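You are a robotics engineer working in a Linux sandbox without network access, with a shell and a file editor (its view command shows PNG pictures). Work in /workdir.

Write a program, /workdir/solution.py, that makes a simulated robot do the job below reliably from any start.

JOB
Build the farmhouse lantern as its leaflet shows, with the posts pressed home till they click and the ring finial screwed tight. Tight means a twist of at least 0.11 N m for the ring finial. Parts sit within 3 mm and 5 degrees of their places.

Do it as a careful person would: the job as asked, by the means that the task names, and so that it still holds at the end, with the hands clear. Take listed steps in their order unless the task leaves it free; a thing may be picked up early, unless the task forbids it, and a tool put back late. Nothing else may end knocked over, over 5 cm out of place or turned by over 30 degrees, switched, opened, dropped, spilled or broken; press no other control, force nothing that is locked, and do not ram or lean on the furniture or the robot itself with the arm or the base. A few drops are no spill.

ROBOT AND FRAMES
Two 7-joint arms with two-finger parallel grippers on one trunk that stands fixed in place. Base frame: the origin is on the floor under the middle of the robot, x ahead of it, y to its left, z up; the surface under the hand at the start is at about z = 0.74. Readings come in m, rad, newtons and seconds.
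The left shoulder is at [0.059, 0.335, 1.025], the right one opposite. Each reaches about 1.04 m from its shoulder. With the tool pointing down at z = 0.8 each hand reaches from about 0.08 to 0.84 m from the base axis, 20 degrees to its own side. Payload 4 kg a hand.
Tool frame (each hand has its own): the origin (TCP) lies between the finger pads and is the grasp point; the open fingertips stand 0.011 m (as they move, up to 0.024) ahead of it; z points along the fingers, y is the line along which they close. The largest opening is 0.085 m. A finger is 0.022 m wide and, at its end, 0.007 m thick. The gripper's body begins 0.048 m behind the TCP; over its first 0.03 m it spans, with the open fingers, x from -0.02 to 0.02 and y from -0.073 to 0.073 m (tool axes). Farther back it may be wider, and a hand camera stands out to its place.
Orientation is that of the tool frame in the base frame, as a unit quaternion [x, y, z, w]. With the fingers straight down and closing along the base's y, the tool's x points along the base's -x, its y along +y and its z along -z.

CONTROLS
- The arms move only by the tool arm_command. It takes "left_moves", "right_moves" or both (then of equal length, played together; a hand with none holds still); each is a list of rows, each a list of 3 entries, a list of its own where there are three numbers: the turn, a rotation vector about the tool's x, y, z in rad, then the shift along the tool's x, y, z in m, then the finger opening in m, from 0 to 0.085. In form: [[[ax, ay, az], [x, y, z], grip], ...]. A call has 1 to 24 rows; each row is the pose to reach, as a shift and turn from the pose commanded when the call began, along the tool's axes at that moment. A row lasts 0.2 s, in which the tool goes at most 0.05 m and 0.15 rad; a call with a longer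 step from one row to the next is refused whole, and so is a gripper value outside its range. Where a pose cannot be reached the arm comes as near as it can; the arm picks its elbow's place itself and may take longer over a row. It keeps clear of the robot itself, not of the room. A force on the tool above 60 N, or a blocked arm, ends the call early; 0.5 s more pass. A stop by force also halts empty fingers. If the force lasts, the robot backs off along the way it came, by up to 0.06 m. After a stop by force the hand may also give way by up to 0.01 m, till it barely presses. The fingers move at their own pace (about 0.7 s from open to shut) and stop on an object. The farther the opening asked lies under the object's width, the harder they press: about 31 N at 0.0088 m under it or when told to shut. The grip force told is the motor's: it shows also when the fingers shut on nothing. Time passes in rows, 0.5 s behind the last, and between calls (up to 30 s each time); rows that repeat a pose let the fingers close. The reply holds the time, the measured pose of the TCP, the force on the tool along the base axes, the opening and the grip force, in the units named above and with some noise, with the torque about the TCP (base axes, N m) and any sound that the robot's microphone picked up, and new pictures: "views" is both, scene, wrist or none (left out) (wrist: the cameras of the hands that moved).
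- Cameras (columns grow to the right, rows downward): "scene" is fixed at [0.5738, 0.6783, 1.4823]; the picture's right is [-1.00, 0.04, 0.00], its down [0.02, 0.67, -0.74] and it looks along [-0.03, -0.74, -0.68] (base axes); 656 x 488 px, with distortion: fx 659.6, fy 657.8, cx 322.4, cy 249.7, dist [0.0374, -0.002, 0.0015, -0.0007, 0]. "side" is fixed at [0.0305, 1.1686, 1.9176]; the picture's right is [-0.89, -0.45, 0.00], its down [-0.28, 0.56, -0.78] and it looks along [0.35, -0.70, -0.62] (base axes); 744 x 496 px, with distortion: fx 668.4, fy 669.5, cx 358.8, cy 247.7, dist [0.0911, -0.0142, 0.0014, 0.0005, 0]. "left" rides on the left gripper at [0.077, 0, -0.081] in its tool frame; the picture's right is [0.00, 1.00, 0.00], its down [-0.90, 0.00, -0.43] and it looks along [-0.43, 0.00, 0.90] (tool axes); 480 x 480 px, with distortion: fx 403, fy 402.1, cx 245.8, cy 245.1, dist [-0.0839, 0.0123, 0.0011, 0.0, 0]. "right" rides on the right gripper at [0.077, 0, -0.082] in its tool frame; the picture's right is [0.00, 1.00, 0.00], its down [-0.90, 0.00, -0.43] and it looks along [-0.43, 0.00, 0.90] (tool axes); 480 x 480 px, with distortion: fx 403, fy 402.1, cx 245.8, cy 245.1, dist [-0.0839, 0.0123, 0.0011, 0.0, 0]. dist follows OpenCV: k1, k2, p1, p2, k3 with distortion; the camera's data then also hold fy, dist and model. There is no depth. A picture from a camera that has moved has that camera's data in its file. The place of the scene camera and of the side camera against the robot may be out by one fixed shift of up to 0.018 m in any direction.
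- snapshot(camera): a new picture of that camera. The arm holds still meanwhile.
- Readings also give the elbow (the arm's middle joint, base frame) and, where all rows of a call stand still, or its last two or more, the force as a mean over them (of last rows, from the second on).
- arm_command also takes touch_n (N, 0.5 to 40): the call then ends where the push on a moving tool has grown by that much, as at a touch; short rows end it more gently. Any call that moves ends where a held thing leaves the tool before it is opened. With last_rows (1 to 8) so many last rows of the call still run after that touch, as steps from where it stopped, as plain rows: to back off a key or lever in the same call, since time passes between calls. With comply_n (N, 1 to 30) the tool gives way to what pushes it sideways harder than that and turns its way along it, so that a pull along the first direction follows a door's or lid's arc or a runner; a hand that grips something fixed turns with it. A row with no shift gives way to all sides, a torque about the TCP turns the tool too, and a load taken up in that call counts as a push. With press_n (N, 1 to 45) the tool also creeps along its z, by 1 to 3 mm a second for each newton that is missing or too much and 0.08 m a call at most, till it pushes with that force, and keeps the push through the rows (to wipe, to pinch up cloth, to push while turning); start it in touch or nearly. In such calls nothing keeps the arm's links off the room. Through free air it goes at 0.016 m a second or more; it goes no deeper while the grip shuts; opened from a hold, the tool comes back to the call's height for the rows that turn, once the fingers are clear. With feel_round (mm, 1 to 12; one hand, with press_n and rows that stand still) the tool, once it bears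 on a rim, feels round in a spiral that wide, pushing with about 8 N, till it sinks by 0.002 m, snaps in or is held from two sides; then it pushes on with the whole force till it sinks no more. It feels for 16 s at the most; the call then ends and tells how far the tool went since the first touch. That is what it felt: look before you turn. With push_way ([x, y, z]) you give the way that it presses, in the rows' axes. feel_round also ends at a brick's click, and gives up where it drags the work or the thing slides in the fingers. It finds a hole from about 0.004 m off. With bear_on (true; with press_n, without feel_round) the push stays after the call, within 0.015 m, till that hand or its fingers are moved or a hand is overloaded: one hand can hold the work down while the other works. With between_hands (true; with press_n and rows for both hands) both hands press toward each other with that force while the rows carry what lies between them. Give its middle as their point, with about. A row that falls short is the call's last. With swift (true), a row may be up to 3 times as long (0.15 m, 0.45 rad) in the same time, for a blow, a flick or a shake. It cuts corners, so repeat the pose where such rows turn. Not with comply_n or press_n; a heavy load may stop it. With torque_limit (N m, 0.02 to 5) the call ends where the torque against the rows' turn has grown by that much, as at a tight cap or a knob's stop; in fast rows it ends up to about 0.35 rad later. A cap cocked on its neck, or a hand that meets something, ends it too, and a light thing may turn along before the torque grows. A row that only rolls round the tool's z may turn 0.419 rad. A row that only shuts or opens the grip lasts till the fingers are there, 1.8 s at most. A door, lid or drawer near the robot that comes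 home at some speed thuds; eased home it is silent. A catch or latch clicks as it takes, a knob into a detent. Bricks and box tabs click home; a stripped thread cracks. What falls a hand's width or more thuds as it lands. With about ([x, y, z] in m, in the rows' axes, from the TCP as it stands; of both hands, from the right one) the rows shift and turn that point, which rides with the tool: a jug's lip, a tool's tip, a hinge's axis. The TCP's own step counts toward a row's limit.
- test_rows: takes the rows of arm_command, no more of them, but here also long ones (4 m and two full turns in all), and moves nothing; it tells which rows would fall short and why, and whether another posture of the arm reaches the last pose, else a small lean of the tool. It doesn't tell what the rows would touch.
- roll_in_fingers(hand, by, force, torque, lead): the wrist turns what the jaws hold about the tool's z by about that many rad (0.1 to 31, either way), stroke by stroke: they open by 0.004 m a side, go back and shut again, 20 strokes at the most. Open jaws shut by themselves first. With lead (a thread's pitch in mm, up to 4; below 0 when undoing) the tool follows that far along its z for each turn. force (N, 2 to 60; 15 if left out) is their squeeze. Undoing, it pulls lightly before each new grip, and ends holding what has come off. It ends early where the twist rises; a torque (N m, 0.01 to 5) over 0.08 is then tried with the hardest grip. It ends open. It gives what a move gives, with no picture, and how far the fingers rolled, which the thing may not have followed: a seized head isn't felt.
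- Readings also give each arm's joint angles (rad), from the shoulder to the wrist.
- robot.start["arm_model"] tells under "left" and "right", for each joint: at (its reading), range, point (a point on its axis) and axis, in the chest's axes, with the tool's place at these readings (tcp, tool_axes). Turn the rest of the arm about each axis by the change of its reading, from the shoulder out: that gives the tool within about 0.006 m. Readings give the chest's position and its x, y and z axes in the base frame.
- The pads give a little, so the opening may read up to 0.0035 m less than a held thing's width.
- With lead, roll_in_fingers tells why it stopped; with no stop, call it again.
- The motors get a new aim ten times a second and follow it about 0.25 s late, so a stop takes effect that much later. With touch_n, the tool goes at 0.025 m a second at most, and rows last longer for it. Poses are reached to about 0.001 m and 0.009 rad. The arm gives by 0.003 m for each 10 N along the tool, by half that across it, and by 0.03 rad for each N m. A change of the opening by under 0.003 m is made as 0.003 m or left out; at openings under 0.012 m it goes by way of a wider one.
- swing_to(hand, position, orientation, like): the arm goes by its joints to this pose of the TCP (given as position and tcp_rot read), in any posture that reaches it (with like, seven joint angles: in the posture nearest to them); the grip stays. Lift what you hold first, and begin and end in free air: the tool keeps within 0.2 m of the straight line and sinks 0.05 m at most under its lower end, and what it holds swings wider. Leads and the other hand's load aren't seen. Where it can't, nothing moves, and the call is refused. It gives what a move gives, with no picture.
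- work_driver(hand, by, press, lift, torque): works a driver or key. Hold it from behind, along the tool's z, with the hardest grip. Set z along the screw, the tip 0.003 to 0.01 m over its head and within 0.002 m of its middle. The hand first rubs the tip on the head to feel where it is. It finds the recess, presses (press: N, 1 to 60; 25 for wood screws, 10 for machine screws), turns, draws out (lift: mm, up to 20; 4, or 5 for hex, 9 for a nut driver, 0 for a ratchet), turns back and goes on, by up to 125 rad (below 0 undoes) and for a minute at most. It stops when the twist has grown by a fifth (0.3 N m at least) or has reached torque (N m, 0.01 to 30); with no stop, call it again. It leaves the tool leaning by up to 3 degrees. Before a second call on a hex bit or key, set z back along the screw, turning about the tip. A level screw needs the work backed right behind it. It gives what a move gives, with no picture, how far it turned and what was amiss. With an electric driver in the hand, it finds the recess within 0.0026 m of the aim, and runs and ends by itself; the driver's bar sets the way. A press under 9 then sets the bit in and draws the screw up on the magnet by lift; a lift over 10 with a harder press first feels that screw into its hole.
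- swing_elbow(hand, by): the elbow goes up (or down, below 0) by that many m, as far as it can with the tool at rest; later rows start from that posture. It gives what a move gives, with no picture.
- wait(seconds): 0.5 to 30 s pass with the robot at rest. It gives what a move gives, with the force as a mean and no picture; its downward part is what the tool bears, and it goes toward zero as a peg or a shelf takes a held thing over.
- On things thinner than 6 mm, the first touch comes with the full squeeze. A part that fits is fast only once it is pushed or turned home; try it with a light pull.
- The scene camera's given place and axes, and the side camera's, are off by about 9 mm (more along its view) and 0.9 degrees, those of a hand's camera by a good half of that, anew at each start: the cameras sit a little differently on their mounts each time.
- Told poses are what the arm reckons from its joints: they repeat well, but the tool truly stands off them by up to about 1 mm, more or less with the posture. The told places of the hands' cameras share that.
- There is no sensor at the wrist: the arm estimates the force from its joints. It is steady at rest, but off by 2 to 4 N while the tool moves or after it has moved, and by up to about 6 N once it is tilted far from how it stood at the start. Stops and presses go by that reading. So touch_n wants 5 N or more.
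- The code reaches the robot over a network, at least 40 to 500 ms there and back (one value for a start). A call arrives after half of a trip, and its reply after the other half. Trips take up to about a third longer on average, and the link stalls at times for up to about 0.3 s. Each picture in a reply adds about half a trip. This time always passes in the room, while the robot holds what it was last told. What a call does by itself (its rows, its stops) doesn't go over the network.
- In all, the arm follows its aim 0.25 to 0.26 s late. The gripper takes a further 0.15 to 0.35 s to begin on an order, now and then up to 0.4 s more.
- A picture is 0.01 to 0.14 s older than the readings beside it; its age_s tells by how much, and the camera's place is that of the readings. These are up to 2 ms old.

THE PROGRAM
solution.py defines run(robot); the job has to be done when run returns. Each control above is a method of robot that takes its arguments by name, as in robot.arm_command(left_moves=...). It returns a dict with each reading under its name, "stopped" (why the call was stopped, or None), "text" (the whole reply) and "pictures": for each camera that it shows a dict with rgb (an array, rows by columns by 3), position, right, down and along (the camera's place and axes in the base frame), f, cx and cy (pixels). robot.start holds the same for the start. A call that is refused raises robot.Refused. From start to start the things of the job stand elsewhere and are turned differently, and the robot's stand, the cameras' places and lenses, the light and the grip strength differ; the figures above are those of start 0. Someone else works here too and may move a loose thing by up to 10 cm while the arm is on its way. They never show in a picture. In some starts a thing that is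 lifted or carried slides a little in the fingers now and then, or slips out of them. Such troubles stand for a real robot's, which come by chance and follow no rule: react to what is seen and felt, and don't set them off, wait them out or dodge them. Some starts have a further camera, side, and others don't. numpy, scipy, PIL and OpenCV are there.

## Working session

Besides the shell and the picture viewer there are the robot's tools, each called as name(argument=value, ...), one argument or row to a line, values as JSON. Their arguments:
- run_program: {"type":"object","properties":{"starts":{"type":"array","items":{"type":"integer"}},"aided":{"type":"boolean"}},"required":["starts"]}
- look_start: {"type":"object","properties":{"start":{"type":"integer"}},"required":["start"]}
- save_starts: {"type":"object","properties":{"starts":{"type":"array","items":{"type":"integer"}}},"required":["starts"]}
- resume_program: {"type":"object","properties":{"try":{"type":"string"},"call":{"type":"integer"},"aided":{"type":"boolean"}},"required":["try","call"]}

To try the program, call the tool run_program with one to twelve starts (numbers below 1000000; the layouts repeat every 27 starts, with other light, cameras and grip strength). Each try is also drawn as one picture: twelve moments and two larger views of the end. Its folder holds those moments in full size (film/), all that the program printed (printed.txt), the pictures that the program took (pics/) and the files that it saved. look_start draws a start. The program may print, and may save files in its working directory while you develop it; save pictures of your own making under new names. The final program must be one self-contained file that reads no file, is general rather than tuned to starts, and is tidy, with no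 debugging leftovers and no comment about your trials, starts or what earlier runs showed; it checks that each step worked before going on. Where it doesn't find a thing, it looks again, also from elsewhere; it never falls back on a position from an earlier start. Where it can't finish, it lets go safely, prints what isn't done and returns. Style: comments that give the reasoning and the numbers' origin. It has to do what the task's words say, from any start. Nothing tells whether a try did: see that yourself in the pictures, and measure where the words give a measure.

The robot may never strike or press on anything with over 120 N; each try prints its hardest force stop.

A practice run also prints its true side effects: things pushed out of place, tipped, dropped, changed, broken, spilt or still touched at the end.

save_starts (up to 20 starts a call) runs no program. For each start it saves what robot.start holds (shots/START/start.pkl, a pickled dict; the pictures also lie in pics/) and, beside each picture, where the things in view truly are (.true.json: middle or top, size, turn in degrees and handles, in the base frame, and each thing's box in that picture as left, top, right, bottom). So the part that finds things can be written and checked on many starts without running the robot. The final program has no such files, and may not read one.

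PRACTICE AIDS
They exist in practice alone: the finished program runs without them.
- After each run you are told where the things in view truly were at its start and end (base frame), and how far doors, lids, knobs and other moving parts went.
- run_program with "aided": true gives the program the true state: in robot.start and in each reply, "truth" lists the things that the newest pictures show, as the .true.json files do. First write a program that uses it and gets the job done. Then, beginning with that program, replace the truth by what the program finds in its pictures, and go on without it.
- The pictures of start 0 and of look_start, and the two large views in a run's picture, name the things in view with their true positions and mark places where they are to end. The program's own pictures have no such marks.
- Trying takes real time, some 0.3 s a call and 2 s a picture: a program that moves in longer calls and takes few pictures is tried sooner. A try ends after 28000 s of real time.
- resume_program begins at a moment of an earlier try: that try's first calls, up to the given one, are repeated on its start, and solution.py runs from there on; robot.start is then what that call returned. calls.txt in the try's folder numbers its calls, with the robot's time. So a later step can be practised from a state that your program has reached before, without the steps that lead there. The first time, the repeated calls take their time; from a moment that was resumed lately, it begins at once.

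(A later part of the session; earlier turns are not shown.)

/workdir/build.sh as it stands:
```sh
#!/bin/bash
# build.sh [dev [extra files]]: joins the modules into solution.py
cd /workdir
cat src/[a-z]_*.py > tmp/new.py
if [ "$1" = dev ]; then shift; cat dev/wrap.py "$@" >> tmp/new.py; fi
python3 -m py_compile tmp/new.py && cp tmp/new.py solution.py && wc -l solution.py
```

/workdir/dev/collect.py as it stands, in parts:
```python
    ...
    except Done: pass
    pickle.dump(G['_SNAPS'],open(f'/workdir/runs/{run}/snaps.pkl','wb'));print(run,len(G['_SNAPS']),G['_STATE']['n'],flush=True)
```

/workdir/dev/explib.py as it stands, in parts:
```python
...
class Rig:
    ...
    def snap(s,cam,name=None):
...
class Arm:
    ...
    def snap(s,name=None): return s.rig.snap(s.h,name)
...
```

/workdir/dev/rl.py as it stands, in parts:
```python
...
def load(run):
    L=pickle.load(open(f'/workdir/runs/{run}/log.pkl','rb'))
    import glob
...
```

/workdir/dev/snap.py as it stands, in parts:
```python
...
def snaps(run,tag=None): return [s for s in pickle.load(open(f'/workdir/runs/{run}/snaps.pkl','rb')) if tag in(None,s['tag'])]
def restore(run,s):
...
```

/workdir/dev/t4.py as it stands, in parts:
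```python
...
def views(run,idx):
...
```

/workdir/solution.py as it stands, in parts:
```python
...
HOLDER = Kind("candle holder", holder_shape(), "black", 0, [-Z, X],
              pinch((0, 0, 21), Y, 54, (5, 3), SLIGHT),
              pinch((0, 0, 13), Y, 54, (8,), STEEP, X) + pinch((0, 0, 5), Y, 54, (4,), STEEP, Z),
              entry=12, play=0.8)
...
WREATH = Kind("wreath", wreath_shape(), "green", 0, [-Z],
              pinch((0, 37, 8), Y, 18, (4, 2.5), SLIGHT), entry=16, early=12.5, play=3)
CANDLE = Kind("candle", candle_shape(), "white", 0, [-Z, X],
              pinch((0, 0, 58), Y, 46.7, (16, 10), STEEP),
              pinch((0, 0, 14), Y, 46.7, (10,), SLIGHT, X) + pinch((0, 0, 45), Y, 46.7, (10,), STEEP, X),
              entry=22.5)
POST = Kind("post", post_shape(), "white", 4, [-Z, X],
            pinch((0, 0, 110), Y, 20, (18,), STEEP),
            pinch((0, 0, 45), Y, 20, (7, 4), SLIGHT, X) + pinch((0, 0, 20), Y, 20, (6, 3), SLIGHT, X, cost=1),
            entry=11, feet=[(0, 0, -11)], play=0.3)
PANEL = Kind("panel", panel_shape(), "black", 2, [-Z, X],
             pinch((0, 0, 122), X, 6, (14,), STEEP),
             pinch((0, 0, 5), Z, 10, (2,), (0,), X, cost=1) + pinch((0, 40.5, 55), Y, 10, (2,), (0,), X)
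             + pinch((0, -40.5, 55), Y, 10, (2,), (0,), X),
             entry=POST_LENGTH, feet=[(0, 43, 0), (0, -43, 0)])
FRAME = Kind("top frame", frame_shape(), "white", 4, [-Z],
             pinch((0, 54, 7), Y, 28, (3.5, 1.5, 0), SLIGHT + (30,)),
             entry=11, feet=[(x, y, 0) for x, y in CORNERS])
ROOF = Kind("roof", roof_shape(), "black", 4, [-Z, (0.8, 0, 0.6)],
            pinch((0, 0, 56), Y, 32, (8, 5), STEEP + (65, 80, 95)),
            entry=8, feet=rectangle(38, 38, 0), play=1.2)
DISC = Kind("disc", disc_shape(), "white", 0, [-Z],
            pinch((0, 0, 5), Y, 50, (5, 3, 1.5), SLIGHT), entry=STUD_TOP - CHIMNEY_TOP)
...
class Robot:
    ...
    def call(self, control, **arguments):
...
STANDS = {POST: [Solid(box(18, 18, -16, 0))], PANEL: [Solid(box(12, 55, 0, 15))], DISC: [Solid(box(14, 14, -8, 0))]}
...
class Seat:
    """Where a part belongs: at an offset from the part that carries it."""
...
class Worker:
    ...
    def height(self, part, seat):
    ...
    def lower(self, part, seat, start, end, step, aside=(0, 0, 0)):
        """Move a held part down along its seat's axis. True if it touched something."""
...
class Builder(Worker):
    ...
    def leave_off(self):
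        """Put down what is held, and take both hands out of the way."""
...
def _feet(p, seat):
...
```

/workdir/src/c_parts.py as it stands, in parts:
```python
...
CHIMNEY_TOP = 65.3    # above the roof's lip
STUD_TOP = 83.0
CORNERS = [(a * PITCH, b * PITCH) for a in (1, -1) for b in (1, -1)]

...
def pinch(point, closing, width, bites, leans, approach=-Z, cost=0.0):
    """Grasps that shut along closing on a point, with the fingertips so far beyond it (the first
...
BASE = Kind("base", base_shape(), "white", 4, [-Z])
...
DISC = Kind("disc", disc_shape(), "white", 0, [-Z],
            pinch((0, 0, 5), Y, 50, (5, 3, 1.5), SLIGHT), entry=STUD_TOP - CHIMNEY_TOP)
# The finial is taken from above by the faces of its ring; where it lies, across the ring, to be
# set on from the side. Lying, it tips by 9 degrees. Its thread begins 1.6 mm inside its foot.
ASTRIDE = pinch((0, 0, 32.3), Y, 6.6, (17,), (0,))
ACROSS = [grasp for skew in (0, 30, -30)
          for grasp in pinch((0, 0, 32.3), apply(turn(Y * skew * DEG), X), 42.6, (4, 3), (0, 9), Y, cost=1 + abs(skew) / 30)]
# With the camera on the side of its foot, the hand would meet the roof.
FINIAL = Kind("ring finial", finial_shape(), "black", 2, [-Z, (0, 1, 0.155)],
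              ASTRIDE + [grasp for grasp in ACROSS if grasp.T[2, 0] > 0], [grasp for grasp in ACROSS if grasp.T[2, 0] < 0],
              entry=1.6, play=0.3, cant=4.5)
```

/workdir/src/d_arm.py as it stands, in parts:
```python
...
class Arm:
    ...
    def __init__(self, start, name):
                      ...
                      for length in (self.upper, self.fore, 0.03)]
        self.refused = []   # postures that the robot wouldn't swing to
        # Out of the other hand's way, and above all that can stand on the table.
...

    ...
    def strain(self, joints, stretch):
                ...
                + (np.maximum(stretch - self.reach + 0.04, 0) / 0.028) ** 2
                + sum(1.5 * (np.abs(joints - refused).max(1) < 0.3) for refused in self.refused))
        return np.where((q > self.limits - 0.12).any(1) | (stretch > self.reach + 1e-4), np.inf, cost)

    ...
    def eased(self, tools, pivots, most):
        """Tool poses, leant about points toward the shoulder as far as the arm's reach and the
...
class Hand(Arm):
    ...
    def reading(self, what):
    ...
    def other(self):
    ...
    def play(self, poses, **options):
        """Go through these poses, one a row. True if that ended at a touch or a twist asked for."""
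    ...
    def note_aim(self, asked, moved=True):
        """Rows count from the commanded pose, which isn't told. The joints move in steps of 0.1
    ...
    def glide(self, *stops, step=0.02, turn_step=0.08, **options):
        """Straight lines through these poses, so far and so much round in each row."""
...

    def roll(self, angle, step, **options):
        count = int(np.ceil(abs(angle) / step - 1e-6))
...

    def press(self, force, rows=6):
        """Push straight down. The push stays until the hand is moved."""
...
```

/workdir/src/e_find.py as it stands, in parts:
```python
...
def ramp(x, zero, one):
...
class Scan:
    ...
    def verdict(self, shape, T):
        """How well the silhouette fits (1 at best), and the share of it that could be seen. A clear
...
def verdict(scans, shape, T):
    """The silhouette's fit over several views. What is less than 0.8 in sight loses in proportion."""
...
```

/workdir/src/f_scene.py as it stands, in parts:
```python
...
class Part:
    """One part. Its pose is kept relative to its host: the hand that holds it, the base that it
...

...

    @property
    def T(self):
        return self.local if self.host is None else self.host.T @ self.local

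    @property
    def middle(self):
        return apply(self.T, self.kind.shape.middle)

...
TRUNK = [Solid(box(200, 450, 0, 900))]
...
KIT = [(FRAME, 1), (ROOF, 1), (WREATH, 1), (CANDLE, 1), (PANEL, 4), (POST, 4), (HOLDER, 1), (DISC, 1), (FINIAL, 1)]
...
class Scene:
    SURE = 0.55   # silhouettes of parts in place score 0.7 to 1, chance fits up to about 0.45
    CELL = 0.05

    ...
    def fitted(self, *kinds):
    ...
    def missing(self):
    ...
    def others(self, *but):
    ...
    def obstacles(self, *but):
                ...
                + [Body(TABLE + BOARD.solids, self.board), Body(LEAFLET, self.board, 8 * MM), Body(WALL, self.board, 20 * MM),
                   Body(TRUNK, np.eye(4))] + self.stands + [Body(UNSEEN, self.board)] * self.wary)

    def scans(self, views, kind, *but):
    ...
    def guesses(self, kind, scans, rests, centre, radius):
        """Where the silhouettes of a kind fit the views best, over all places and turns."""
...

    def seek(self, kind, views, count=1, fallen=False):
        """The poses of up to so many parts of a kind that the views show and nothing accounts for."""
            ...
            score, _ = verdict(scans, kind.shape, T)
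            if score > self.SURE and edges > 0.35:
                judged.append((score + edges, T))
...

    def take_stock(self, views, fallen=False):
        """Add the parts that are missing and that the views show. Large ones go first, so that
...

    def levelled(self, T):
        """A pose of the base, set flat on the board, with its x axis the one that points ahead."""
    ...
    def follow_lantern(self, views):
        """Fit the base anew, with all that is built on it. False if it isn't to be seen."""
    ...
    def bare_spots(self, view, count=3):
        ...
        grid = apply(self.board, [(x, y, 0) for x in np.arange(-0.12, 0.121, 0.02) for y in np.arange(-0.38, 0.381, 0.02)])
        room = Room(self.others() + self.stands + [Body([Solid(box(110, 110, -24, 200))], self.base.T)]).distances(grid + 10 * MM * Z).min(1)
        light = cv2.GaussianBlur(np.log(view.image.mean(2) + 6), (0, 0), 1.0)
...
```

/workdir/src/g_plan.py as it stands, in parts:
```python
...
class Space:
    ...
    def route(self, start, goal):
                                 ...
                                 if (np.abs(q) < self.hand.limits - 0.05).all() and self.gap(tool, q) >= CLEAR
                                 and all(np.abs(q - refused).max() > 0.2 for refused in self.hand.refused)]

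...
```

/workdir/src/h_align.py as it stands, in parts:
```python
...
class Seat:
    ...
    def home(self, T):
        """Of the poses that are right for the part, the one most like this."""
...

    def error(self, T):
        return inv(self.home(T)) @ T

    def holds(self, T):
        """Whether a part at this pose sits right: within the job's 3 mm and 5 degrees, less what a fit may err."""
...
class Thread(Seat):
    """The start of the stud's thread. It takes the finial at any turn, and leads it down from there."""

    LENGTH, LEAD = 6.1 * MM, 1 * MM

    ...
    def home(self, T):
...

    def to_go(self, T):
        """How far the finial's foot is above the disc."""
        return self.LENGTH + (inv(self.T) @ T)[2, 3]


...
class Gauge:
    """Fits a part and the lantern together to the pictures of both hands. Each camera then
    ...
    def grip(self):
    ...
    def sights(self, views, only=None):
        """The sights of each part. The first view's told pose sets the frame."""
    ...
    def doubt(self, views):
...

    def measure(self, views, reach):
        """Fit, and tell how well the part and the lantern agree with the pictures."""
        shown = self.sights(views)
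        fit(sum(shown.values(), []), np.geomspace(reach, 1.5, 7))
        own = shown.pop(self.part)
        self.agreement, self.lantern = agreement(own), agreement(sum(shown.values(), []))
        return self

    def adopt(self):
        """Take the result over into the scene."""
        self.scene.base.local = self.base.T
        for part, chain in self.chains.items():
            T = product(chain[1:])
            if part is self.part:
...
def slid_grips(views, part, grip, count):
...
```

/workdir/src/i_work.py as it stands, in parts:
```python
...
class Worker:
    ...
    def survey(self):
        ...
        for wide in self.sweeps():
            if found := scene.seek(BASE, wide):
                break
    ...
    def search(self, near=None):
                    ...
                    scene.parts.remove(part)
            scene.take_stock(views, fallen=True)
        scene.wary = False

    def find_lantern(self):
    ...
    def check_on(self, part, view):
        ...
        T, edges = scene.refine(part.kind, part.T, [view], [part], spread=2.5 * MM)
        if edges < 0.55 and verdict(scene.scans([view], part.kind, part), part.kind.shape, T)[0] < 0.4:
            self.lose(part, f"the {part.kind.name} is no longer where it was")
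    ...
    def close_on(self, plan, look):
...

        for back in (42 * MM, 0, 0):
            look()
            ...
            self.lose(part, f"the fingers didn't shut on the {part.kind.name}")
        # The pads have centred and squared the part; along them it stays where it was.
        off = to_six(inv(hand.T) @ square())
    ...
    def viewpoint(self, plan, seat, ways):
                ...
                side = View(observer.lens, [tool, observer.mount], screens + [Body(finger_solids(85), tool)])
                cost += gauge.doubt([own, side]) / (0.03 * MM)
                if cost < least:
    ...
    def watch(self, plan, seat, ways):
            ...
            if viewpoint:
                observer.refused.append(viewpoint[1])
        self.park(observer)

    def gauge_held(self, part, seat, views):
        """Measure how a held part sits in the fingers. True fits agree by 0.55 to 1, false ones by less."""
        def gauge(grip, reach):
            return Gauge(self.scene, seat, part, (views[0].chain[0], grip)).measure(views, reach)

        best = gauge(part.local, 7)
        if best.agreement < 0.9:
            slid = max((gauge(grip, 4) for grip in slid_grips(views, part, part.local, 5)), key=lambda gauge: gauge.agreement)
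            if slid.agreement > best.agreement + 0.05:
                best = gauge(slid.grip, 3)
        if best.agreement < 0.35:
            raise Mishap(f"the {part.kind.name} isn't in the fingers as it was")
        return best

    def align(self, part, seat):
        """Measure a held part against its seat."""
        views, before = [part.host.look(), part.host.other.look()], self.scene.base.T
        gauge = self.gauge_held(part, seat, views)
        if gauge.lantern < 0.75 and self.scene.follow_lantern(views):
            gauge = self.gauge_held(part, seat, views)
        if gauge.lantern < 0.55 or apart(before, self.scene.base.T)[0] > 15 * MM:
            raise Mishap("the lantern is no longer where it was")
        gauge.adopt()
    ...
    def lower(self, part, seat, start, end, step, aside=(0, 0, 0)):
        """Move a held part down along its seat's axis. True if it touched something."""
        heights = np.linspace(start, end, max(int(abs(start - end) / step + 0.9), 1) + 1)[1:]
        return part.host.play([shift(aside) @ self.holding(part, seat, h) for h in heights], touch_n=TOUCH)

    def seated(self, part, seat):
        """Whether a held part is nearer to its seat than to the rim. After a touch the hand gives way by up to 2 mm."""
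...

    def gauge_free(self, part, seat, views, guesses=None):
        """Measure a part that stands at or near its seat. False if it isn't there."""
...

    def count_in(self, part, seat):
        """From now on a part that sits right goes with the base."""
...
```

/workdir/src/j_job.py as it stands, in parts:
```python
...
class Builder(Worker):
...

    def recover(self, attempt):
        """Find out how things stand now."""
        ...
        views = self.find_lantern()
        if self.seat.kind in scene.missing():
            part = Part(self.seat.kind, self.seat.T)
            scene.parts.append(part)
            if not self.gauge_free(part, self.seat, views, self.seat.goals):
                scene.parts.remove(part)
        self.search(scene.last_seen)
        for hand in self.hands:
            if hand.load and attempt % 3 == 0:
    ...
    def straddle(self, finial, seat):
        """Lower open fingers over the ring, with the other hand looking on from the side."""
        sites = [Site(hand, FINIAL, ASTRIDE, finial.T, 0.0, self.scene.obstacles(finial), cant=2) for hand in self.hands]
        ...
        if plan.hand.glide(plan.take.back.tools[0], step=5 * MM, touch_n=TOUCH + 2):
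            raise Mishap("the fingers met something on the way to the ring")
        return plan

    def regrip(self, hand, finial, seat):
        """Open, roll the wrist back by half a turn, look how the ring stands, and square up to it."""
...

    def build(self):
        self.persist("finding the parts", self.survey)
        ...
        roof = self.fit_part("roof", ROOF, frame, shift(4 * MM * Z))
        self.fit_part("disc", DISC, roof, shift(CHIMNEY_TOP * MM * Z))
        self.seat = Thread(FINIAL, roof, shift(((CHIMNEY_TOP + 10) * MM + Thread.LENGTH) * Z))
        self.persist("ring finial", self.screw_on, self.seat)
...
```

```bash
cd /workdir; cp -r src old/src_022; cat > tmp/ed1.py <<'EOF'
import re
def sub(f,a,b,n=1):
    s=open('src/'+f).read(); assert s.count(a)>=1,(f,a); assert n==0 or s.count(a)==n,(f,a,s.count(a)); open('src/'+f,'w').write(s.replace(a,b))
def span(f,start,end,new):
    s=open('src/'+f).read(); i=s.index(start); j=s.index(end,i); open('src/'+f,'w').write(s[:i]+new+s[j:])
EOF
cat > tmp/e.py <<'EOF'
exec(open('tmp/ed1.py').read())
# 1 offsets
sub('c_parts.py',"STUD_TOP = 83.0\n","DISC_SEAT = 66.1      # the disc's underside is rounded off, and stands that much higher\nSTUD_TOP = 83.0\n")
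sub('c_parts.py',"entry=STUD_TOP - CHIMNEY_TOP)","entry=STUD_TOP - DISC_SEAT)")
sub('j_job.py',"shift(CHIMNEY_TOP * MM * Z))","shift(DISC_SEAT * MM * Z))")
sub('j_job.py',"((CHIMNEY_TOP + 10) * MM + Thread.LENGTH)","((DISC_SEAT + 10) * MM + Thread.LENGTH)")
sub('h_align.py',"LENGTH, LEAD = 6.1 * MM","LENGTH, LEAD = 5.9 * MM")
# 2 screwing
sub('h_align.py','''    def error(self, T):
''','''    def guesses(self, T):
        """The poses from which to fit a part that was left like this, the likeliest first."""
        return [T]

    def error(self, T):
''')
sub('h_align.py','''    def to_go(self, T):
        """How far the finial's foot is above the disc."""
        return self.LENGTH + (inv(self.T) @ T)[2, 3]
''','''    def guesses(self, T):
        """The fit finds the ring only from within 5 degrees, and a free finial may have spun on."""
        return [T @ turn(Z * yaw * DEG) for yaw in sorted(range(-88, 89, 8), key=abs)]

    def to_go(self, T):
        """How far the finial's foot is above the disc."""
        return self.LENGTH + (inv(self.T) @ T)[2, 3]

    def has_caught(self, T):
        """Whether the finial is further down than a fit may err."""
        return self.to_go(T) < self.LENGTH - 0.8 * MM
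''')
span('i_work.py','    def gauge_free(','    def count_in(','''    def gauge_free(self, part, seat, views, bar=0.4):
        """Measure a part that stands at or near its seat. False if it isn't there."""
        def measure():
            gauges = []
            for T in seat.guesses(part.T):
                gauges.append(Gauge(self.scene, seat, part, near=T).measure(views, 6))
                # False fits agree by 0.5 at most; the more guesses have failed, the less is asked.
                if max(gauge.agreement for gauge in gauges) > 0.66 - 0.01 * len(gauges):
                    break
            return max(gauges, key=lambda gauge: gauge.agreement)

        best = measure()
        if best.lantern < 0.75 and self.scene.follow_lantern(views):
            best = measure()
        if best.agreement > bar:
            best.adopt()
        return best.agreement > bar

''')
sub('j_job.py','''        if self.seat.kind in scene.missing():
            part = Part(self.seat.kind, self.seat.T)
            scene.parts.append(part)
            if not self.gauge_free(part, self.seat, views, self.seat.goals):
                scene.parts.remove(part)
        self.search(scene.last_seen)
''','''        self.look_in_seat(views, 0.6)
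        self.search(scene.last_seen)
        self.look_in_seat(views, 0.4)
''')
sub('j_job.py','''    def recover(self, attempt):''','''    def look_in_seat(self, views, bar):
        """A missing part may have dropped into its seat. The edges round an empty seat can match
        by 0.45, so a fit that poor counts only once the part has been seen nowhere else."""
        if self.seat.kind in self.scene.missing():
            part = Part(self.seat.kind, self.seat.T)
            self.scene.parts.append(part)
            if not self.gauge_free(part, self.seat, views, bar):
                self.scene.parts.remove(part)

    def recover(self, attempt):''')
span('j_job.py','    def regrip(','    def build(','''    def look_at_ring(self, hand, finial, seat):
        """Open, roll the wrist back by half a turn, and see how the ring stands."""
        hand.grip(60 * MM)   # the ring is 43 mm across
        hand.play([raised(hand.aim, 5 * MM)])   # a press leaves the commanded pose about so deep
        hand.note_aim(None)
        if hand.rolled > 25 * DEG:
            hand.roll(-np.pi, 20 * DEG)
        caught = seat.has_caught(finial.T)
        if not (self.gauge_free(finial, seat, [hand.look(), hand.other.look()]) and seat.holds(finial.T)):
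            if caught:
                raise Mishap("the finial can't be made out")
            self.lose(finial, "the finial doesn't stand on the stud")

    @staticmethod
    def square_up(hand, finial, seat, higher):
        """Set the fingers square to the ring. Their tips would be only 1.8 mm over its foot, so a little higher."""
        tool = min((seat.home(finial.T) @ grasp.T for grasp in ASTRIDE), key=lambda T: apart(T, hand.T)[1])
        hand.glide(hand.eased(raised(tool, higher), finial.middle, 8 * DEG), step=4 * MM, turn_step=0.14)

    STROKE_END = 100 * DEG   # of the wrist's roll, whose ends are at 175 degrees either way
    # The twist reads -0.1 to 0.25 N m while the finial runs free, so 0.42 is at least 0.17 N m: well
    # over the 0.11 asked for, and well under the 0.8 that the thread bears. The loose lantern would
    # turn along at 0.2 N m; pressed onto the board with 25 N it holds about 0.7.
    TIGHT, HOLD_DOWN = 0.42, 25

    def stands_firm(self, hand):
        """The twist reads too unsteadily in a move, so turn on in small steps and read it at rest.
        From its seat the finial takes 18 degrees to come tight."""
        hand.press(self.HOLD_DOWN)
        for _ in range(6):
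            if hand.twist < self.TIGHT:
                hand.roll(4 * DEG, 2 * DEG, press_n=self.HOLD_DOWN)
        return hand.twist >= self.TIGHT

    def wring(self, hand, force):
        """Grip the ring, bear down and turn to the end of the stroke. True if it came tight before."""
        hand.grip(0.0)
        if not 4 * MM < hand.opening < 10 * MM:
            raise Mishap("the fingers didn't shut on the ring")
        hand.press(force)
        tight, limit = False, 0.3 if force == self.HOLD_DOWN else 0.45
        for _ in range(5):
            if hand.rolled < self.STROKE_END - 2 * DEG and not tight:
                stopped = hand.roll(min(self.STROKE_END - hand.rolled, 120 * DEG), 5 * DEG, press_n=force, torque_limit=limit)
                tight = (stopped or hand.twist > limit) and self.stands_firm(hand)
        hand.press(7)   # so that the fingers don't dive when they open
        return tight

    def screw_on(self, seat):
        """Half a turn at a time. The thread is started under a light push. While the finial runs
        free, the fingers stay 12 mm apart and drive the ring like a fork, which puts no side load
        on the loose roof. For the last two strokes or so they grip it and hold the lantern down."""
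        finial = (self.scene.fitted(FINIAL) or [self.install(seat)])[0]
        hand = self.straddle(finial, seat)
        self.look_at_ring(hand, finial, seat)
        to_go = seat.LENGTH
        for stroke in range(24):
            to_go, caught = min(to_go, seat.to_go(finial.T)), to_go < seat.LENGTH - 0.8 * MM or seat.has_caught(finial.T)
            forked = caught and to_go > 1.2 * MM
            self.square_up(hand, finial, seat, (3 if forked else 1) * MM)
            start, lag, tight = hand.rolled, 13 * DEG * forked, False   # the ring's play in the fork
            if forked:
                hand.grip(12 * MM)
                hand.roll(self.STROKE_END - start, 12 * DEG)
            else:
                tight = self.wring(hand, self.HOLD_DOWN if caught else 7 if stroke < 4 else 15)
            to_go -= caught * seat.LEAD * max(hand.rolled - start - lag, 0.0) / (2 * np.pi)
            yaw = yaw_of(inv(seat.T) @ hand.T @ inv(ASTRIDE[0].T)) + lag
            finial.local = inv(self.scene.base.T) @ seat.T @ upright((max(to_go, 0.0) - seat.LENGTH) * Z, yaw)
            self.look_at_ring(hand, finial, seat)
            if tight and seat.to_go(finial.T) > 1 * MM:
                raise Mishap("the finial jams before it is down on the disc")
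            if tight:
                self.get_clear(hand)
                return
        raise Mishap("the finial isn't tight")

''')
sub('j_job.py','''"""Lower open fingers over the ring, with the other hand looking on from the side."""''','''"""Lower open fingers over the ring, with the other hand looking on from the side. Returns the first."""''')
sub('j_job.py','''on the way to the ring")
        return plan''','''on the way to the ring")
        return plan.hand''')
sub('d_arm.py','''    def roll(self, angle''','''    @property
    def twist(self):
        """The torque against a clockwise roll."""
        return -self.reading("moment") @ self.T[:3, 2]

    def roll(self, angle''')
# 3 fixtures
sub('f_scene.py',"TRUNK =","# On the board: a pin, and two rails, on which loose parts may lie askew.\nFIXTURES = [Solid(circle(3, 0, -130, -118, 8), circle(3, 8.5, -130, -118, 8))] + [Solid(box(35, 4, 0, 8, 75, y)) for y in (-281, -389)]\nTRUNK =")
sub('f_scene.py',"Body(TRUNK, np.eye(4))]","Body(FIXTURES, self.board, 1.5 * MM), Body(TRUNK, np.eye(4))]")
sub('f_scene.py',"Room(self.others() + self.stands + [Body([Solid(box(110, 110, -24, 200))], self.base.T)]).distances(grid + 10 * MM * Z).min(1)",
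 "Room(self.others() + self.stands + [Body(FIXTURES, self.board), Body([Solid(box(110, 110, -24, 200))], self.base.T)])\n        room = room.distances(grid + 10 * MM * Z).min(1)")
span('i_work.py','        for back in (42 * MM, 0, 0):','        # The pads have centred','''        def miss(why):
            hand.shunned.append(hand.joints)
            hand.grip(plan.take.opening)
            self.lose(part, f"the fingers {why} the {part.kind.name}")

        for back in (42 * MM, 0, 0):
            look()
            tool = hand.eased(backed(square(), back), part.T[:3, 3], part.kind.cant)
            if apart(hand.T, tool)[0] > 1 * MM and hand.glide(tool, step=5 * MM, touch_n=TOUCH + 2):
                break
        # Round a flat part the fingertips come within 1 mm of the board, and may touch it.
        if back or apart(hand.T, tool)[0] > 2.2 * MM:
            miss("met something on the way to")
        hand.grip(0.0)
        if not grasp.width - 3.5 * MM < hand.opening < grasp.width + 3 * MM:
            miss("didn't shut on")
''')
for f in ('d_arm.py','g_plan.py','i_work.py'):
    s=open('src/'+f).read()
    s=s.replace('.refused','.shunned').replace('joints - refused','joints - shunned').replace('for refused in','for shunned in').replace('q - refused','q - shunned')
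    s=s.replace("# postures that the robot wouldn't swing to","# postures that the robot wouldn't swing to, or in which a grasp has failed")
    open('src/'+f,'w').write(s)
# 4 survey
sub('f_scene.py',"    SURE = 0.55   # silhouettes of parts in place score 0.7 to 1, chance fits up to about 0.45\n",
"""    # Silhouette and edges score up to 1 each. Together, parts in place score 1.3 to 2, or less when
    # half hidden; a part of another kind scores up to 1.3, and chance fits stay under 0.95.
    SURE, LIKELY, POSSIBLE = 1.45, 1.15, 0.95
""")
sub('f_scene.py',"def seek(self, kind, views, count=1, fallen=False):","def seek(self, kind, views, bar, count=1, fallen=False):")
sub('f_scene.py',"if score > self.SURE and edges > 0.35:","if score > 0.45 and edges > 0.35 and score + edges > bar:")
span('f_scene.py','    def take_stock(','    def levelled(','''    def take_stock(self, views, bars=(SURE, LIKELY), fallen=False):
        """Add the parts that are missing and that the views show. Sure ones go first, and of those
        the large ones, so that their pixels are accounted for before the others are looked for."""
        for bar in bars:
            for kind, count in KIT:
                lacking = count - sum(p.kind is kind for p in self.parts)
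                if lacking:
                    self.parts += [Part(kind, T) for T in self.seek(kind, views, bar, lacking, fallen)]

''')
sub('i_work.py',"scene.seek(BASE, wide)","scene.seek(BASE, wide, scene.LIKELY)")
sub('i_work.py','''            scene.take_stock(views, fallen=True)
''','''            scene.take_stock(views, fallen=True)
        scene.take_stock(views, [scene.POSSIBLE], fallen=True)
''')
sub('i_work.py',"if edges < 0.55 and verdict(scene.scans([view], part.kind, part), part.kind.shape, T)[0] < 0.4:","if edges < 0.3 or edges < 0.55 and verdict(scene.scans([view], part.kind, part), part.kind.shape, T)[0] < 0.5:")
# 5 gauge_held
span('h_align.py','    def measure(self, views, reach):','    def adopt(','''    def measure(self, views, reach):
        """Fit, and tell how well the part and the lantern agree with the pictures. The lantern
        gets a wide search even where the part is to have only a narrow one."""
        shown = self.sights(views)
        own = shown.pop(self.part)
        rest = sum(shown.values(), [])
        if reach < 5:
            fit(rest, (7, 5, 3))
        fit(rest + own, np.geomspace(reach, 1.5, 7))
        self.agreement, self.lantern = agreement(own), agreement(rest)
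        return self

''')
span('i_work.py','    def gauge_held(','    def align(','''    def gauge_held(self, part, seat, views):
        """Measure how a held part sits in the fingers. True fits agree by 0.55 to 1, false ones by
        less. Most parts stay as they were taken, so a fit that has slid must be clearly better."""
        corners = part.kind.shape.corners

        def gauge(grip, reach):
            return Gauge(self.scene, seat, part, (views[0].chain[0], grip)).measure(views, reach)

        def merit(fitted):
            slide = norm(apply(fitted.grip, corners) - apply(part.local, corners)).max()
            return fitted.agreement - 0.4 * (1 - fitted.agreement) * ramp(slide, 1.2 * MM, 2.5 * MM)

        best = max(gauge(part.local, 2.5), gauge(part.local, 7), key=merit)
        if best.agreement < 0.9:
            slid = max((gauge(grip, 4) for grip in slid_grips(views, part, part.local, 5)), key=merit)
            if merit(slid) > merit(best) + 0.02:
                best = gauge(slid.grip, 3)
        if best.agreement < 0.35:
            raise Mishap(f"the {part.kind.name} isn't in the fingers as it was")
        return best

''')
sub('i_work.py',"cost += gauge.doubt([own, side]) / (0.03 * MM)","cost += gauge.doubt([own, side]) / (0.03 * MM) + gauge.doubt([side]) / (0.6 * MM)")
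# 6 lower
span('i_work.py','        heights = np.linspace(start, end','    def seated(','''        heights = np.linspace(start, end, max(int(abs(start - end) / step + 0.9), 1) + 1)[1:]
        return part.host.glide(*[shift(aside) @ self.holding(part, seat, h) for h in heights], touch_n=TOUCH)

''')
EOF
python3 tmp/e.py && ./build.sh dev; sed -n 1,10p src/e_find.py | tail -5; cat dev/s5.py; cat dev/h.py | head -20
```

```text
2715 solution.py

def ramp(x, zero, one):
    return np.clip((x - zero) / (one - zero), 0, 1)


exec(open('/workdir/dev/snap.py').read())
# the survey on logged pictures
def oldv(self, shape, T):
    made = self.template(shape, T)
    if made is None: return 0.0, 0.0
    weights, *frame = made
    return float((weights * self.window(self.signs, *frame)).sum()), float((np.abs(weights) * self.window(self.known, *frame)).sum())
if sys.argv[1]=='old': Scan.verdict=oldv
for run in sys.argv[2:]:
    s=snaps(run)[0];W=restore(run,s);sc=W.scene;n=len(sc.parts);old=list(sc.parts);sc.parts=[sc.base]
    idx=[i for i in range(1,s['n']) if W.L[i][0]=='snapshot'];t=time.time()
    print(run,idx,s['n'],s['tag'])
    sc.take_stock([view_at(W,i) for i in idx[:3]]);first=[k.name for k in sc.missing()]
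    if first and idx[7:]: sc.take_stock([view_at(W,i) for i in idx[7:10]],fallen=True)
    d=[min(norm(p.middle-o.middle) for o in old if o.kind is p.kind)*1000 for p in sc.parts]
    print(run,first,[k.name for k in sc.missing()],'worst',round(max(d),1),round(time.time()-t),flush=True)
import sys,pickle,glob,time
import numpy as np
np.set_printoptions(precision=3,suppress=True,linewidth=170)
for _f in sorted(glob.glob('/workdir/src/[a-z]_*.py')): exec(compile(open(_f).read(),_f,'exec'),globals())
from PIL import Image
def six(T): s=to_six(T); return np.r_[s[:3]/DEG,s[3:]/MM]
def draw(view,sights,scale=2,crop=None,gamma=0.8,rgb=None):
    im=(255*((view.picture['rgb'] if rgb is None else rgb)/255.)**gamma).astype(np.uint8)
    im=cv2.resize(im,None,fx=scale,fy=scale,interpolation=cv2.INTER_CUBIC)
    pts=[]
    for s in sights:
        if s.view is not view or not len(s.samples): continue
        s.measure(2.2)
        for a,o,c in zip(s.at,s.offset,s.clear):
            col=(0,255,0) if abs(o)<1.2 and c>0.25 else (255,0,0)
            cv2.circle(im,tuple(np.round(((a+0.5)*scale-0.5)*16).astype(int)),12,col,-1,cv2.LINE_AA,4)
        pts.append(s.at)
    if crop=='auto' and pts:
        p=np.vstack(pts);lo=np.maximum(p.min(0)-12,0).astype(int);hi=(p.max(0)+12).astype(int);crop=(lo[0],lo[1],hi[0],hi[1])
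    if crop and crop!='auto': im=im[crop[1]*scale:crop[3]*scale,crop[0]*scale:crop[2]*scale]
```

```bash
cd /workdir; cat > tmp/e.py <<'EOF'
exec(open('tmp/ed1.py').read())
sub('h_align.py','''
    def has_caught(self, T):
        """Whether the finial is further down than a fit may err."""
        return self.to_go(T) < self.LENGTH - 0.8 * MM
''','')
sub('h_align.py',"    LENGTH, LEAD = 5.9 * MM, 1 * MM\n","    LENGTH, LEAD = 5.9 * MM, 1 * MM\n    CAUGHT = LENGTH - 0.8 * MM   # further down than a fit may err\n")
sub('j_job.py',"caught = seat.has_caught(finial.T)","caught = seat.to_go(finial.T) < seat.CAUGHT")
sub('j_job.py',"            to_go, caught = min(to_go, seat.to_go(finial.T)), to_go < seat.LENGTH - 0.8 * MM or seat.has_caught(finial.T)\n            forked = caught and to_go > 1.2 * MM\n",
"            to_go = min(to_go, seat.to_go(finial.T))\n            caught, forked = to_go < seat.CAUGHT, 1.2 * MM < to_go < seat.CAUGHT\n")
span('c_parts.py','ASTRIDE = ','# With the camera on','''RING = 32.3 * Z
ASTRIDE = pinch(RING, Y, 6.6, (17,), (0,))
ACROSS = [grasp for skew in (0, 15, -15, 30, -30, 40, -40)
          for grasp in pinch(RING, apply(turn(Y * skew * DEG), X), 42.6, (4, 3, 2), (0, 9, 18), Y, cost=1 + abs(skew) / 30)]
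# In a tight corner it is lifted by the wire, with one finger in the ring, whose pad bears on its edges.
BY_WIRE = [grasp for way in (apply(turn(Y * skew * DEG), Z) for skew in range(-120, 121, 30))
           for grasp in pinch(RING + 15.5 * way, way, 11.5, (3, 2), (0, 9, 18), Y, cost=3)]
''')
sub('c_parts.py',"              ASTRIDE + [grasp for grasp in ACROSS if grasp.T[2, 0] > 0], [grasp for grasp in ACROSS if grasp.T[2, 0] < 0],\n",
"              ASTRIDE + [grasp for grasp in ACROSS if grasp.T[2, 0] > 0],\n              BY_WIRE + [grasp for grasp in ACROSS if grasp.T[2, 0] < 0],\n")
EOF
python3 tmp/e.py && ./build.sh dev; cat > dev/s6.py <<'EOF'
exec(open('/workdir/dev/snap.py').read())
run='022_start120'
for s in [snaps(run,'aside')[0],snaps(run,'aside')[-1]]:
    W=restore(run,s);sc=W.scene;p=W.part
    print(s['n'],p.T[:3,3],'axis',p.T[:3,2],sc.wary,len(sc.fitted()))
    for h in W.hands:
        t=time.time();site=Site(h,FINIAL,FINIAL.lifts,p.T,20*MM,sc.obstacles(p))
        R=sorted([(gr.cost+st.cost,g,gr.width,st.opening,st.back.gap) for g,gr in enumerate(FINIAL.lifts) for st in [site.best(g)] if st])
        print(h.name,len(FINIAL.lifts),len(R),round(time.time()-t,1),[np.round(r,4).tolist() for r in R[:3]])
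EOF
OMP_NUM_THREADS=1 python3 dev/s6.py
```

```text
2717 solution.py
134 [0.671 0.097 0.76 ] axis [-0.902  0.403 -0.153] False 3
left 392 15 2.0 [[3.0081, 200.0, 0.0426, 0.0626, 0.0051], [3.3648, 199.0, 0.0426, 0.0626, 0.0051], [3.8096, 182.0, 0.0426, 0.0626, 0.0023]]
right 392 6 1.1 [[4.6704, 200.0, 0.0426, 0.0626, 0.0051], [5.0199, 199.0, 0.0426, 0.0626, 0.0051], [5.4884, 230.0, 0.0426, 0.0626, 0.0038]]
618 [0.671 0.097 0.76 ] axis [-0.901  0.406 -0.153] False 14
left 392 10 2.2 [[5.6905, 155.0, 0.0115, 0.0235, 0.002], [7.0839, 165.0, 0.0115, 0.0235, 0.002], [7.1673, 154.0, 0.0115, 0.0235, 0.0013]]
right 392 4 0.9 [[7.5569, 155.0, 0.0115, 0.0235, 0.002], [8.2547, 145.0, 0.0115, 0.0235, 0.002], [9.0286, 154.0, 0.0115, 0.0235, 0.0013]]
```

```bash
cd /workdir; cat > dev/s12.py <<'EOF'
exec(open('/workdir/dev/snap.py').read())
run=sys.argv[1];s=[s for s in snaps(run,'fetch') if s['seat'][0]=='ring finial'][0]
W=restore(run,s);sc=W.scene;p=sc.loose(FINIAL)[0];rng=np.random.default_rng(0);res=[]
while len(res)<50:
    a=rng.uniform(0,6.28);r=rng.uniform(0.075,0.14)
    T=sc.resting(FINIAL,upright(sc.base.T[:3,3]+r*level(a),rng.uniform(0,6.28))@FINIAL.rests[1]@shift(-FINIAL.shape.middle))
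    gap=Room([sc.base.body()]).gap(FINIAL.shape.solids,T,0.1)
    if gap<0 or Room(sc.stands).gap(FINIAL.shape.solids,T,0.01)<0: continue
    p.local=T;best=np.inf
    for h in W.hands:
        site=Site(h,FINIAL,FINIAL.lifts,p.T,20*MM,sc.obstacles(p))
        for g in np.argsort(site.strains.min(1)+[gr.cost for gr in FINIAL.lifts]):
            if best<np.inf: break
            st=site.best(g)
            if st: best=st.cost+FINIAL.lifts[g].cost
    res.append((round(gap*1000),round(a/DEG),round(best,1)))
print(sc.base.T[:3,3],'fails',sorted(r[:2] for r in res if r[2]==np.inf),'ok gaps',sorted(r[0] for r in res if r[2]<np.inf))
EOF
export OMP_NUM_THREADS=1; python3 dev/s12.py 022_start124 & python3 dev/s12.py 022_start133; wait
```

```text
[0.659 0.033 0.773] fails [(1, 21), (1, 38), (1, 248), (2, 358), (3, 45), (3, 341), (4, 296), (5, 291), (7, 4), (8, 194), (8, 345), (9, 208), (10, 166), (11, 149), (12, 273), (13, 30), (13, 241), (14, 104), (14, 179), (16, 352), (22, 353), (24, 15), (24, 24), (26, 336), (27, 10), (32, 334), (34, 345), (36, 6)] ok gaps [1, 3, 7, 12, 12, 14, 14, 15, 16, 16, 18, 20, 22, 24, 32, 35, 36, 37, 37, 38, 39, 41]
[ 0.61  -0.116  0.772] fails [(0, 26), (1, 21), (1, 38), (1, 248), (2, 358), (3, 45), (3, 341), (4, 296), (5, 291), (7, 4), (8, 194), (10, 166), (10, 208), (11, 149), (13, 30), (13, 241), (13, 273), (14, 179), (15, 104), (16, 352), (25, 24), (28, 10)] ok gaps [1, 3, 7, 8, 12, 12, 14, 15, 15, 16, 18, 20, 22, 22, 24, 24, 26, 32, 32, 34, 34, 36, 36, 37, 37, 38, 39, 41]
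```

```bash
cd /workdir; cat dev/snapcode.py; cat dev/x1.py | head -40; grep -n "done: panel 2" -A22 runs/022_start116/log.txt | grep -v refine | sed 's/     //' | cut -c1-170
```

```text
_SNAPS = []
def _snap(W, tag, part=None, seat=None, **more):
    sc = W.scene; P = sc.parts
    def ix(p): return P.index(p) if p in P else None
    seat = seat or getattr(W, 'seat', None)
    _SNAPS.append(dict(tag=tag, n=_STATE['n'], board=sc.board.copy(), wary=sc.wary, base=ix(sc.base), part=ix(part), more=more,
        parts=[(p.kind.name, p.host and (p.host.name if p.host in W.hands else 'base'), p.local.copy(), p.width) for p in P],
        stands=[(next(k.name for k, v in STANDS.items() if v is b.solids), b.T) for b in sc.stands],
        seat=seat and (seat.kind.name, ix(seat.anchor), seat.offset), mounts=[h.mount.copy() for h in W.hands], orders=[h.order for h in W.hands]))
def _before(cls, name, do):
    old = getattr(cls, name)
    def new(self, *a, **k):
        do(self, *a, **k); return old(self, *a, **k)
    setattr(cls, name, new)
_before(Worker, 'gauge_held', lambda W, p, seat, *a, **k: _snap(W, 'held', p, seat))
_before(Worker, 'gauge_free', lambda W, p, seat, v, *a, **k: _snap(W, 'free', p, seat))
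_before(Worker, 'check_on', lambda W, p, v: _snap(W, 'check', p))
_before(Worker, 'find_lantern', lambda W: _snap(W, 'lantern'))
_before(Worker, 'move_aside', lambda W, p, *a, **k: _snap(W, 'aside', p))
_before(Builder, 'fetch', lambda W, seat: _snap(W, 'fetch', None, seat))
_before(Builder, 'recover', lambda W, a: _snap(W, 'recover'))
def _run(robot):
    W=Worker(robot);L,R=W.hands
    def goto(h,T,flip=None):
        q=h.postures(T[None,None])[0][0,0];h.swing_to(T,q)
    W.park(R)
    for T0 in (tool_pose((0.70,0.05,0.99),0,14*DEG),tool_pose((0.56,0.10,1.0),-60*DEG,7*DEG)):
        goto(L,T0);cmd=[T0]
        def go(*Ts,tag='',**kw):
            rows=[[to_six(inv(cmd[0])@T)[:3].tolist(),to_six(inv(cmd[0])@T)[3:].tolist(),0.085] for T in Ts]
            r=W.line.call('arm_command',left_moves=rows,**kw);cmd[0]=Ts[-1]
            e=L.T@inv(cmd[0]);p=(L.T[:3,3]-cmd[0][:3,3])*1000;f=(apply(L.T,0.13*Z)-apply(cmd[0],0.13*Z))*1000
            print(tag,'cmd',(cmd[0][:3,3]-T0[:3,3])*1000,'err',p,'rot',rotvec(e)/DEG,'foot',f,'q',np.round(L.joints*1000).astype(int)%100,'F',L.reading('force'))
        for k in range(3): go(T0,tag='zero')
        go(*[T0]*8,tag='hold8')
        for ax in (X,Y):
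            for k in (1,2,3,4,5,4,3,2,1,0): go(shift(ax*k*0.25*MM)@T0,tag='step')
        for k in range(3):
            go(*[raised(T0,5*MM*j) for j in (1,2)],tag='up')
            go(*[raised(T0,MM*(10-j)) for j in range(1,11)],tag='down',**({'touch_n':6} if k else {}))
        for k in range(1,7): go(raised(T0,-k*MM),tag='1mm')
        go(*[raised(T0,-MM*(6+5*j)) for j in range(1,7)],tag='30mm')
        go(*[cmd[0]]*8,tag='hold8')
        W.line.call('wait',seconds=3);print('wait',(L.T[:3,3]-cmd[0][:3,3])*1000)
    # how near may the hands come
    W.park(L)
    P=np.array([0.55,0.0,1.05])
    goto(L,tool_pose(P+[0,0.0,0.0],-45*DEG,90*DEG));L.grip(0.04)
    goto(R,tool_pose(P+[0,-0.25,0.1],20*DEG,10*DEG));R.grip(0.03)
    for y,h in ((-0.12,0.1),(-0.06,0.1),(0,0.1),(0,0.07),(0,0.05),(0,0.04)):
        G=tool_pose(P+[0,y,h],20*DEG,10*DEG)
        try: R.glide(G,step=0.01)
        except Mishap as m: print(m)
        print('near',h,_six(inv(G)@R.T),'model gap',Room(L.bodies()).gap(hand_solids(R.opening),R.T,0.2),[l for l in W.line.readings['text'].split('\n') if not l.startswith(('left_','right_','chest','t:','truth'))])
169:[335 592s] done: panel 2
170-[337 603s] approach left take lean 14 cam -90 at [0.64 0.26 0.88] | leave lean 14 cam -0 at [ 0.66 -0.01  0.9 ]
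171-[337 603s] viewpoint right lean 75 cam 60 at [ 0.59 -0.14  0.99] 1.0s
175-[347 624s] take width 6.0 in hand [0.   0.05 0.   0.16 0.   0.08]
176-[350 631s] gauge_held panel agree 0.82 lantern 0.86 slid [ 0.46  0.07 -0.36  0.07  0.07  0.25] base [-0.04 -0.25 -0.06  0.3 ] 1.9s
177-[350 631s] align feet [  1.05   1.04 200.56] turn [0.7  0.01 0.38] vs truth [0.4 0.5 0.4] tilt 0.7/1
178-[356 640s] gauge_held panel agree 0.86 lantern 0.87 slid [ 0.15  0.1   0.39  0.1  -0.23  0.46] base [ 0.01 -0.22 -0.2  -0.54] 2.0s
179-[356 640s] align feet [  0.37  -0.34 133.83] turn [ 0.01 -0.15 -0.37] vs truth [ 1.3  0.7 -1.4] tilt 0.1/1
180-[359 646s] arm_command left stopped in row 2 (left hand): the force on the too  F [-0.9, 0.7, 0.8]
181-[359 646s] sink feet [  0.43  -0.68 129.83] turn [ 0.13 -0.09  0.1 ]
182-[361 646s] gauge_held panel agree 0.86 lantern 0.88 slid [ 0.25 -0.22 -0.17  0.15  0.2  -0.36] base [-0.03  0.17 -0.06  0.22] 2.1s
183-[361 646s] align feet [ -0.23  -0.53 130.18] turn [-0.11  0.12  0.35] vs truth [ 1.   1.1 -0.9] tilt 0.2/1
184-[365 653s] arm_command left stopped in row 2 (left hand): the force on the too  F [0.0, 0.6, 0.9]
185-[365 653s] sink feet [  0.19   0.25 129.7 ] turn [ 0.24 -0.1   0.32]
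186-[367 653s] gauge_held panel agree 0.85 lantern 0.87 slid [ 0.18  0.02 -0.    0.05  0.09 -0.12] base [0.03 0.14 0.2  0.06] 2.2s
187-[367 653s] align feet [  0.14   0.39 129.78] turn [0.28 0.06 0.35] vs truth [ 1.1  0.7 -0.4] tilt 0.3/1
188-[371 660s] arm_command left stopped in row 2 (left hand): the force on the too  F [0.7, 1.1, 1.6]
189-[371 660s] sink feet [ -0.14   0.37 130.31] turn [-0.19  0.08  0.12]
190-[373 660s] gauge_held panel agree 0.85 lantern 0.88 slid [-0.27 -0.09 -0.04 -0.02 -0.13  0.2 ] base [-0.03  0.09 -0.07  0.16] 2.0s
191-[373 660s] align feet [ -0.43  -0.24 130.31] turn [-0.3  -0.18  0.12] vs truth [ 1.3  0.7 -0.7] tilt 0.3/1
```

```bash
cd /workdir; cat > dev/res.py <<'EOF'
"""res.py RUN N [extra.py]: builds solution.py to go on from the last snapshot at or before call N. Prints the call to resume at."""
import sys,pickle,base64,subprocess,zlib
import numpy as np
run,n=sys.argv[1],int(sys.argv[2])
S=[s for s in pickle.load(open(f'/workdir/runs/{run}/snaps.pkl','rb')) if s['n']<=n][-1]
L=pickle.load(open(f'/workdir/runs/{run}/log.pkl','rb'))
start={k:v for k,v in L[0][2].items() if k!='truth'}
blob=base64.b64encode(zlib.compress(pickle.dumps((start,S)))).decode()
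code=f'''
import base64 as _b64, zlib as _zl
def _restore(robot):
    start, s = _pk.loads(_zl.decompress(_b64.b64decode("{blob}")))
    for p in start['pictures'].values(): p['rgb'] = np.zeros((480, 480, 3), np.uint8)
    now = robot.start; robot.start = start
    W = Builder(robot); sc = W.scene
    W.line.readings = now if 'left_position' in now else robot.wait(seconds=0.5)
    K = {{k.name: k for k in (BASE, HOLDER, WREATH, CANDLE, POST, PANEL, FRAME, ROOF, DISC, FINIAL)}}
    for h, m, o in zip(W.hands, s['mounts'], s['orders']): h.mount, h.order = m, o; h.note_aim(None)
    sc.board, sc.wary = s['board'], s['wary']; sc.parts = [Part(K[k], T.copy()) for k, _, T, _ in s['parts']]; sc.base = sc.parts[s['base']]
    for p, (_, host, _, w) in zip(sc.parts, s['parts']):
        p.width = w; p.host = host and {{'base': sc.base, 'left': W.left, 'right': W.right}}[host]
        if p.host in W.hands: p.host.load = p
    for p in sc.fitted():
        under = {{ROOF: FRAME, DISC: ROOF, FINIAL: ROOF, WREATH: HOLDER, CANDLE: HOLDER}}.get(p.kind); p.anchor = sc.fitted(under)[0] if under else sc.base
    sc.stands = [Body(STANDS[K[k]], T) for k, T in s['stands']]
    W.seat = s['seat'] and Seat(K[s['seat'][0]], sc.parts[s['seat'][1]], s['seat'][2])
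    W.part = None if s['part'] is None else sc.parts[s['part']]
    done = sc.fitted(); old = W.persist
    def persist(what, step, *a, **k):
        name = getattr(step, '__name__', '')
        if what == 'finding the parts' or (what.startswith(('pressing', 'centring')) and a[0] in done and len(done) > 1 + done.index(a[0]) * 0 and _STATE['n'] < 2): return None
        if what.startswith('making room') and sc.fitted(POST): return None
        if a and isinstance(a[0], Seat) and not isinstance(a[0], Thread):
            for p in done:
                if p.kind is a[0].kind and norm(a[0].error(p.T)[:3, 3]) < 6 * MM: return p
        return old(what, step, *a, **k)
    W.persist = persist
    return W
def _go(W):
    try:
        W.build(); print("The lantern is built.")
    except Unfinished as step: print(f"Not done: {{step}}")
    W.leave_off()
def _run(robot): _go(_restore(robot))
'''
open('/workdir/tmp/extra.py','w').write(code)
subprocess.run(['./build.sh','dev','tmp/extra.py']+sys.argv[3:],cwd='/workdir')
print('resume at',S['n'],S['tag'],S['seat'] and S['seat'][0])
EOF
cat > dev/x2.py <<'EOF'
def _run(robot):
    W=_restore(robot);part,seat=W.part,W.seat;hand=part.host
    for k,(dx,dy,w) in enumerate([(0,1.2,2),(0,-1.2,2),(1.5,1.0,3),(0,2.0,3),(0,0.0,2)]):
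        W.align(part,seat)
        over=part.kind.entry+4*MM
        W.lower(part,seat,W.height(part,seat),over,5*MM)
        aside=np.array([dx,dy,0])*MM
        hand.glide(shift(aside)@W.holding(part,seat,over-2*MM),step=2*MM)
        t=W.lower(part,seat,over-2*MM,over-7*MM,1*MM,aside)
        print('touched',t,_feet(part,seat))
        if t:
            r=W.line.call('arm_command',**{hand.name+'_moves':[[[0,0,0],[0,0,0],hand.order]]*2},press_n=8,feel_round=w,push_way=(-hand.T[2,:3]).tolist())
            hand.note_aim(None)
            print('felt',r['stopped'],[l for l in r['text'].split('\n') if not l.startswith(('left_','right_','chest','t:','truth'))][:3],_feet(part,seat),hand.reading('force'))
EOF
python3 dev/res.py 022_start116 356 dev/x2.py; sed -n 355,358p runs/022_start116/calls.txt | cut -c1-150
```

```text
2767 solution.py
resume at 356 held panel
355 639.6 s snapshot
356 639.9 s snapshot
357 643.0 s arm_command
358 644.7 s arm_command
```

resume_program(
  try="022_start116",
  call=356,
  aided=true,
)

```text
start 116: the program ran to its end; ended at 676 s after 25 calls; force stops 0; side effects: lantern panel1 is still touched; picture: runs/023_start116/film.png
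truly, at the start (base frame, m): candle holder middle [0.534, -0.291, 0.762], turned -114.0 degrees; boxwood candle ring middle [0.742, -0.256, 0.757], turned 116.0 degrees; pillar candle middle [0.802, -0.103, 0.788], turned -150.0 degrees; cross panel middle [0.575, 0.255, 0.813], turned -90.0 degrees; cross panel middle [0.64, 0.255, 0.813], turned -90.0 degrees; cross panel middle [0.705, 0.255, 0.813], turned -90.0 degrees; cross panel middle [0.77, 0.255, 0.813], turned -90.0 degrees; top frame middle [0.795, -0.441, 0.759], turned -16.0 degrees; lantern roof middle [0.595, -0.42, 0.79], turned 144.0 degrees; roof disc middle [0.555, 0.053, 0.762], turned -90.0 degrees; corner post middle [0.575, 0.125, 0.83], turned -90.0 degrees; corner post middle [0.64, 0.125, 0.83], turned -90.0 degrees; corner post middle [0.705, 0.125, 0.83], turned -90.0 degrees; corner post middle [0.77, 0.125, 0.83], turned -90.0 degrees; ring finial middle [0.59, -0.18, 0.756], turned -18.0 degrees; lantern base middle [0.66, -0.065, 0.761], turned -90.0 degrees
truly, at the end (base frame, m): candle holder middle [0.659, -0.065, 0.774], turned -83.0 degrees; boxwood candle ring middle [0.66, -0.065, 0.781], turned 132.0 degrees; pillar candle middle [0.659, -0.065, 0.804], turned -134.0 degrees; cross panel middle [0.712, -0.065, 0.837], turned -91.0 degrees; cross panel middle [0.659, -0.014, 0.968], turned -1.0 degrees; cross panel middle [0.659, -0.118, 0.837], turned 0.0 degrees; cross panel middle [0.77, 0.255, 0.813], turned -90.0 degrees; top frame middle [0.796, -0.441, 0.759], turned -16.0 degrees; lantern roof middle [0.595, -0.42, 0.79], turned 144.0 degrees; roof disc middle [0.555, 0.053, 0.762], turned -90.0 degrees; corner post middle [0.608, -0.013, 0.838], turned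 -89.0 degrees; corner post middle [0.608, -0.117, 0.838], turned -90.0 degrees; corner post middle [0.712, -0.013, 0.838], turned -91.0 degrees; corner post middle [0.712, -0.117, 0.838], turned -90.0 degrees; ring finial middle [0.59, -0.18, 0.756], turned -18.0 degrees; lantern base middle [0.66, -0.065, 0.761], turned -90.0 degrees
mishaps 5 | [25 676s] touched False feet [  0.31  -0.36 130.3 ] turn [ 0.22 -0.05 -0.14]
```

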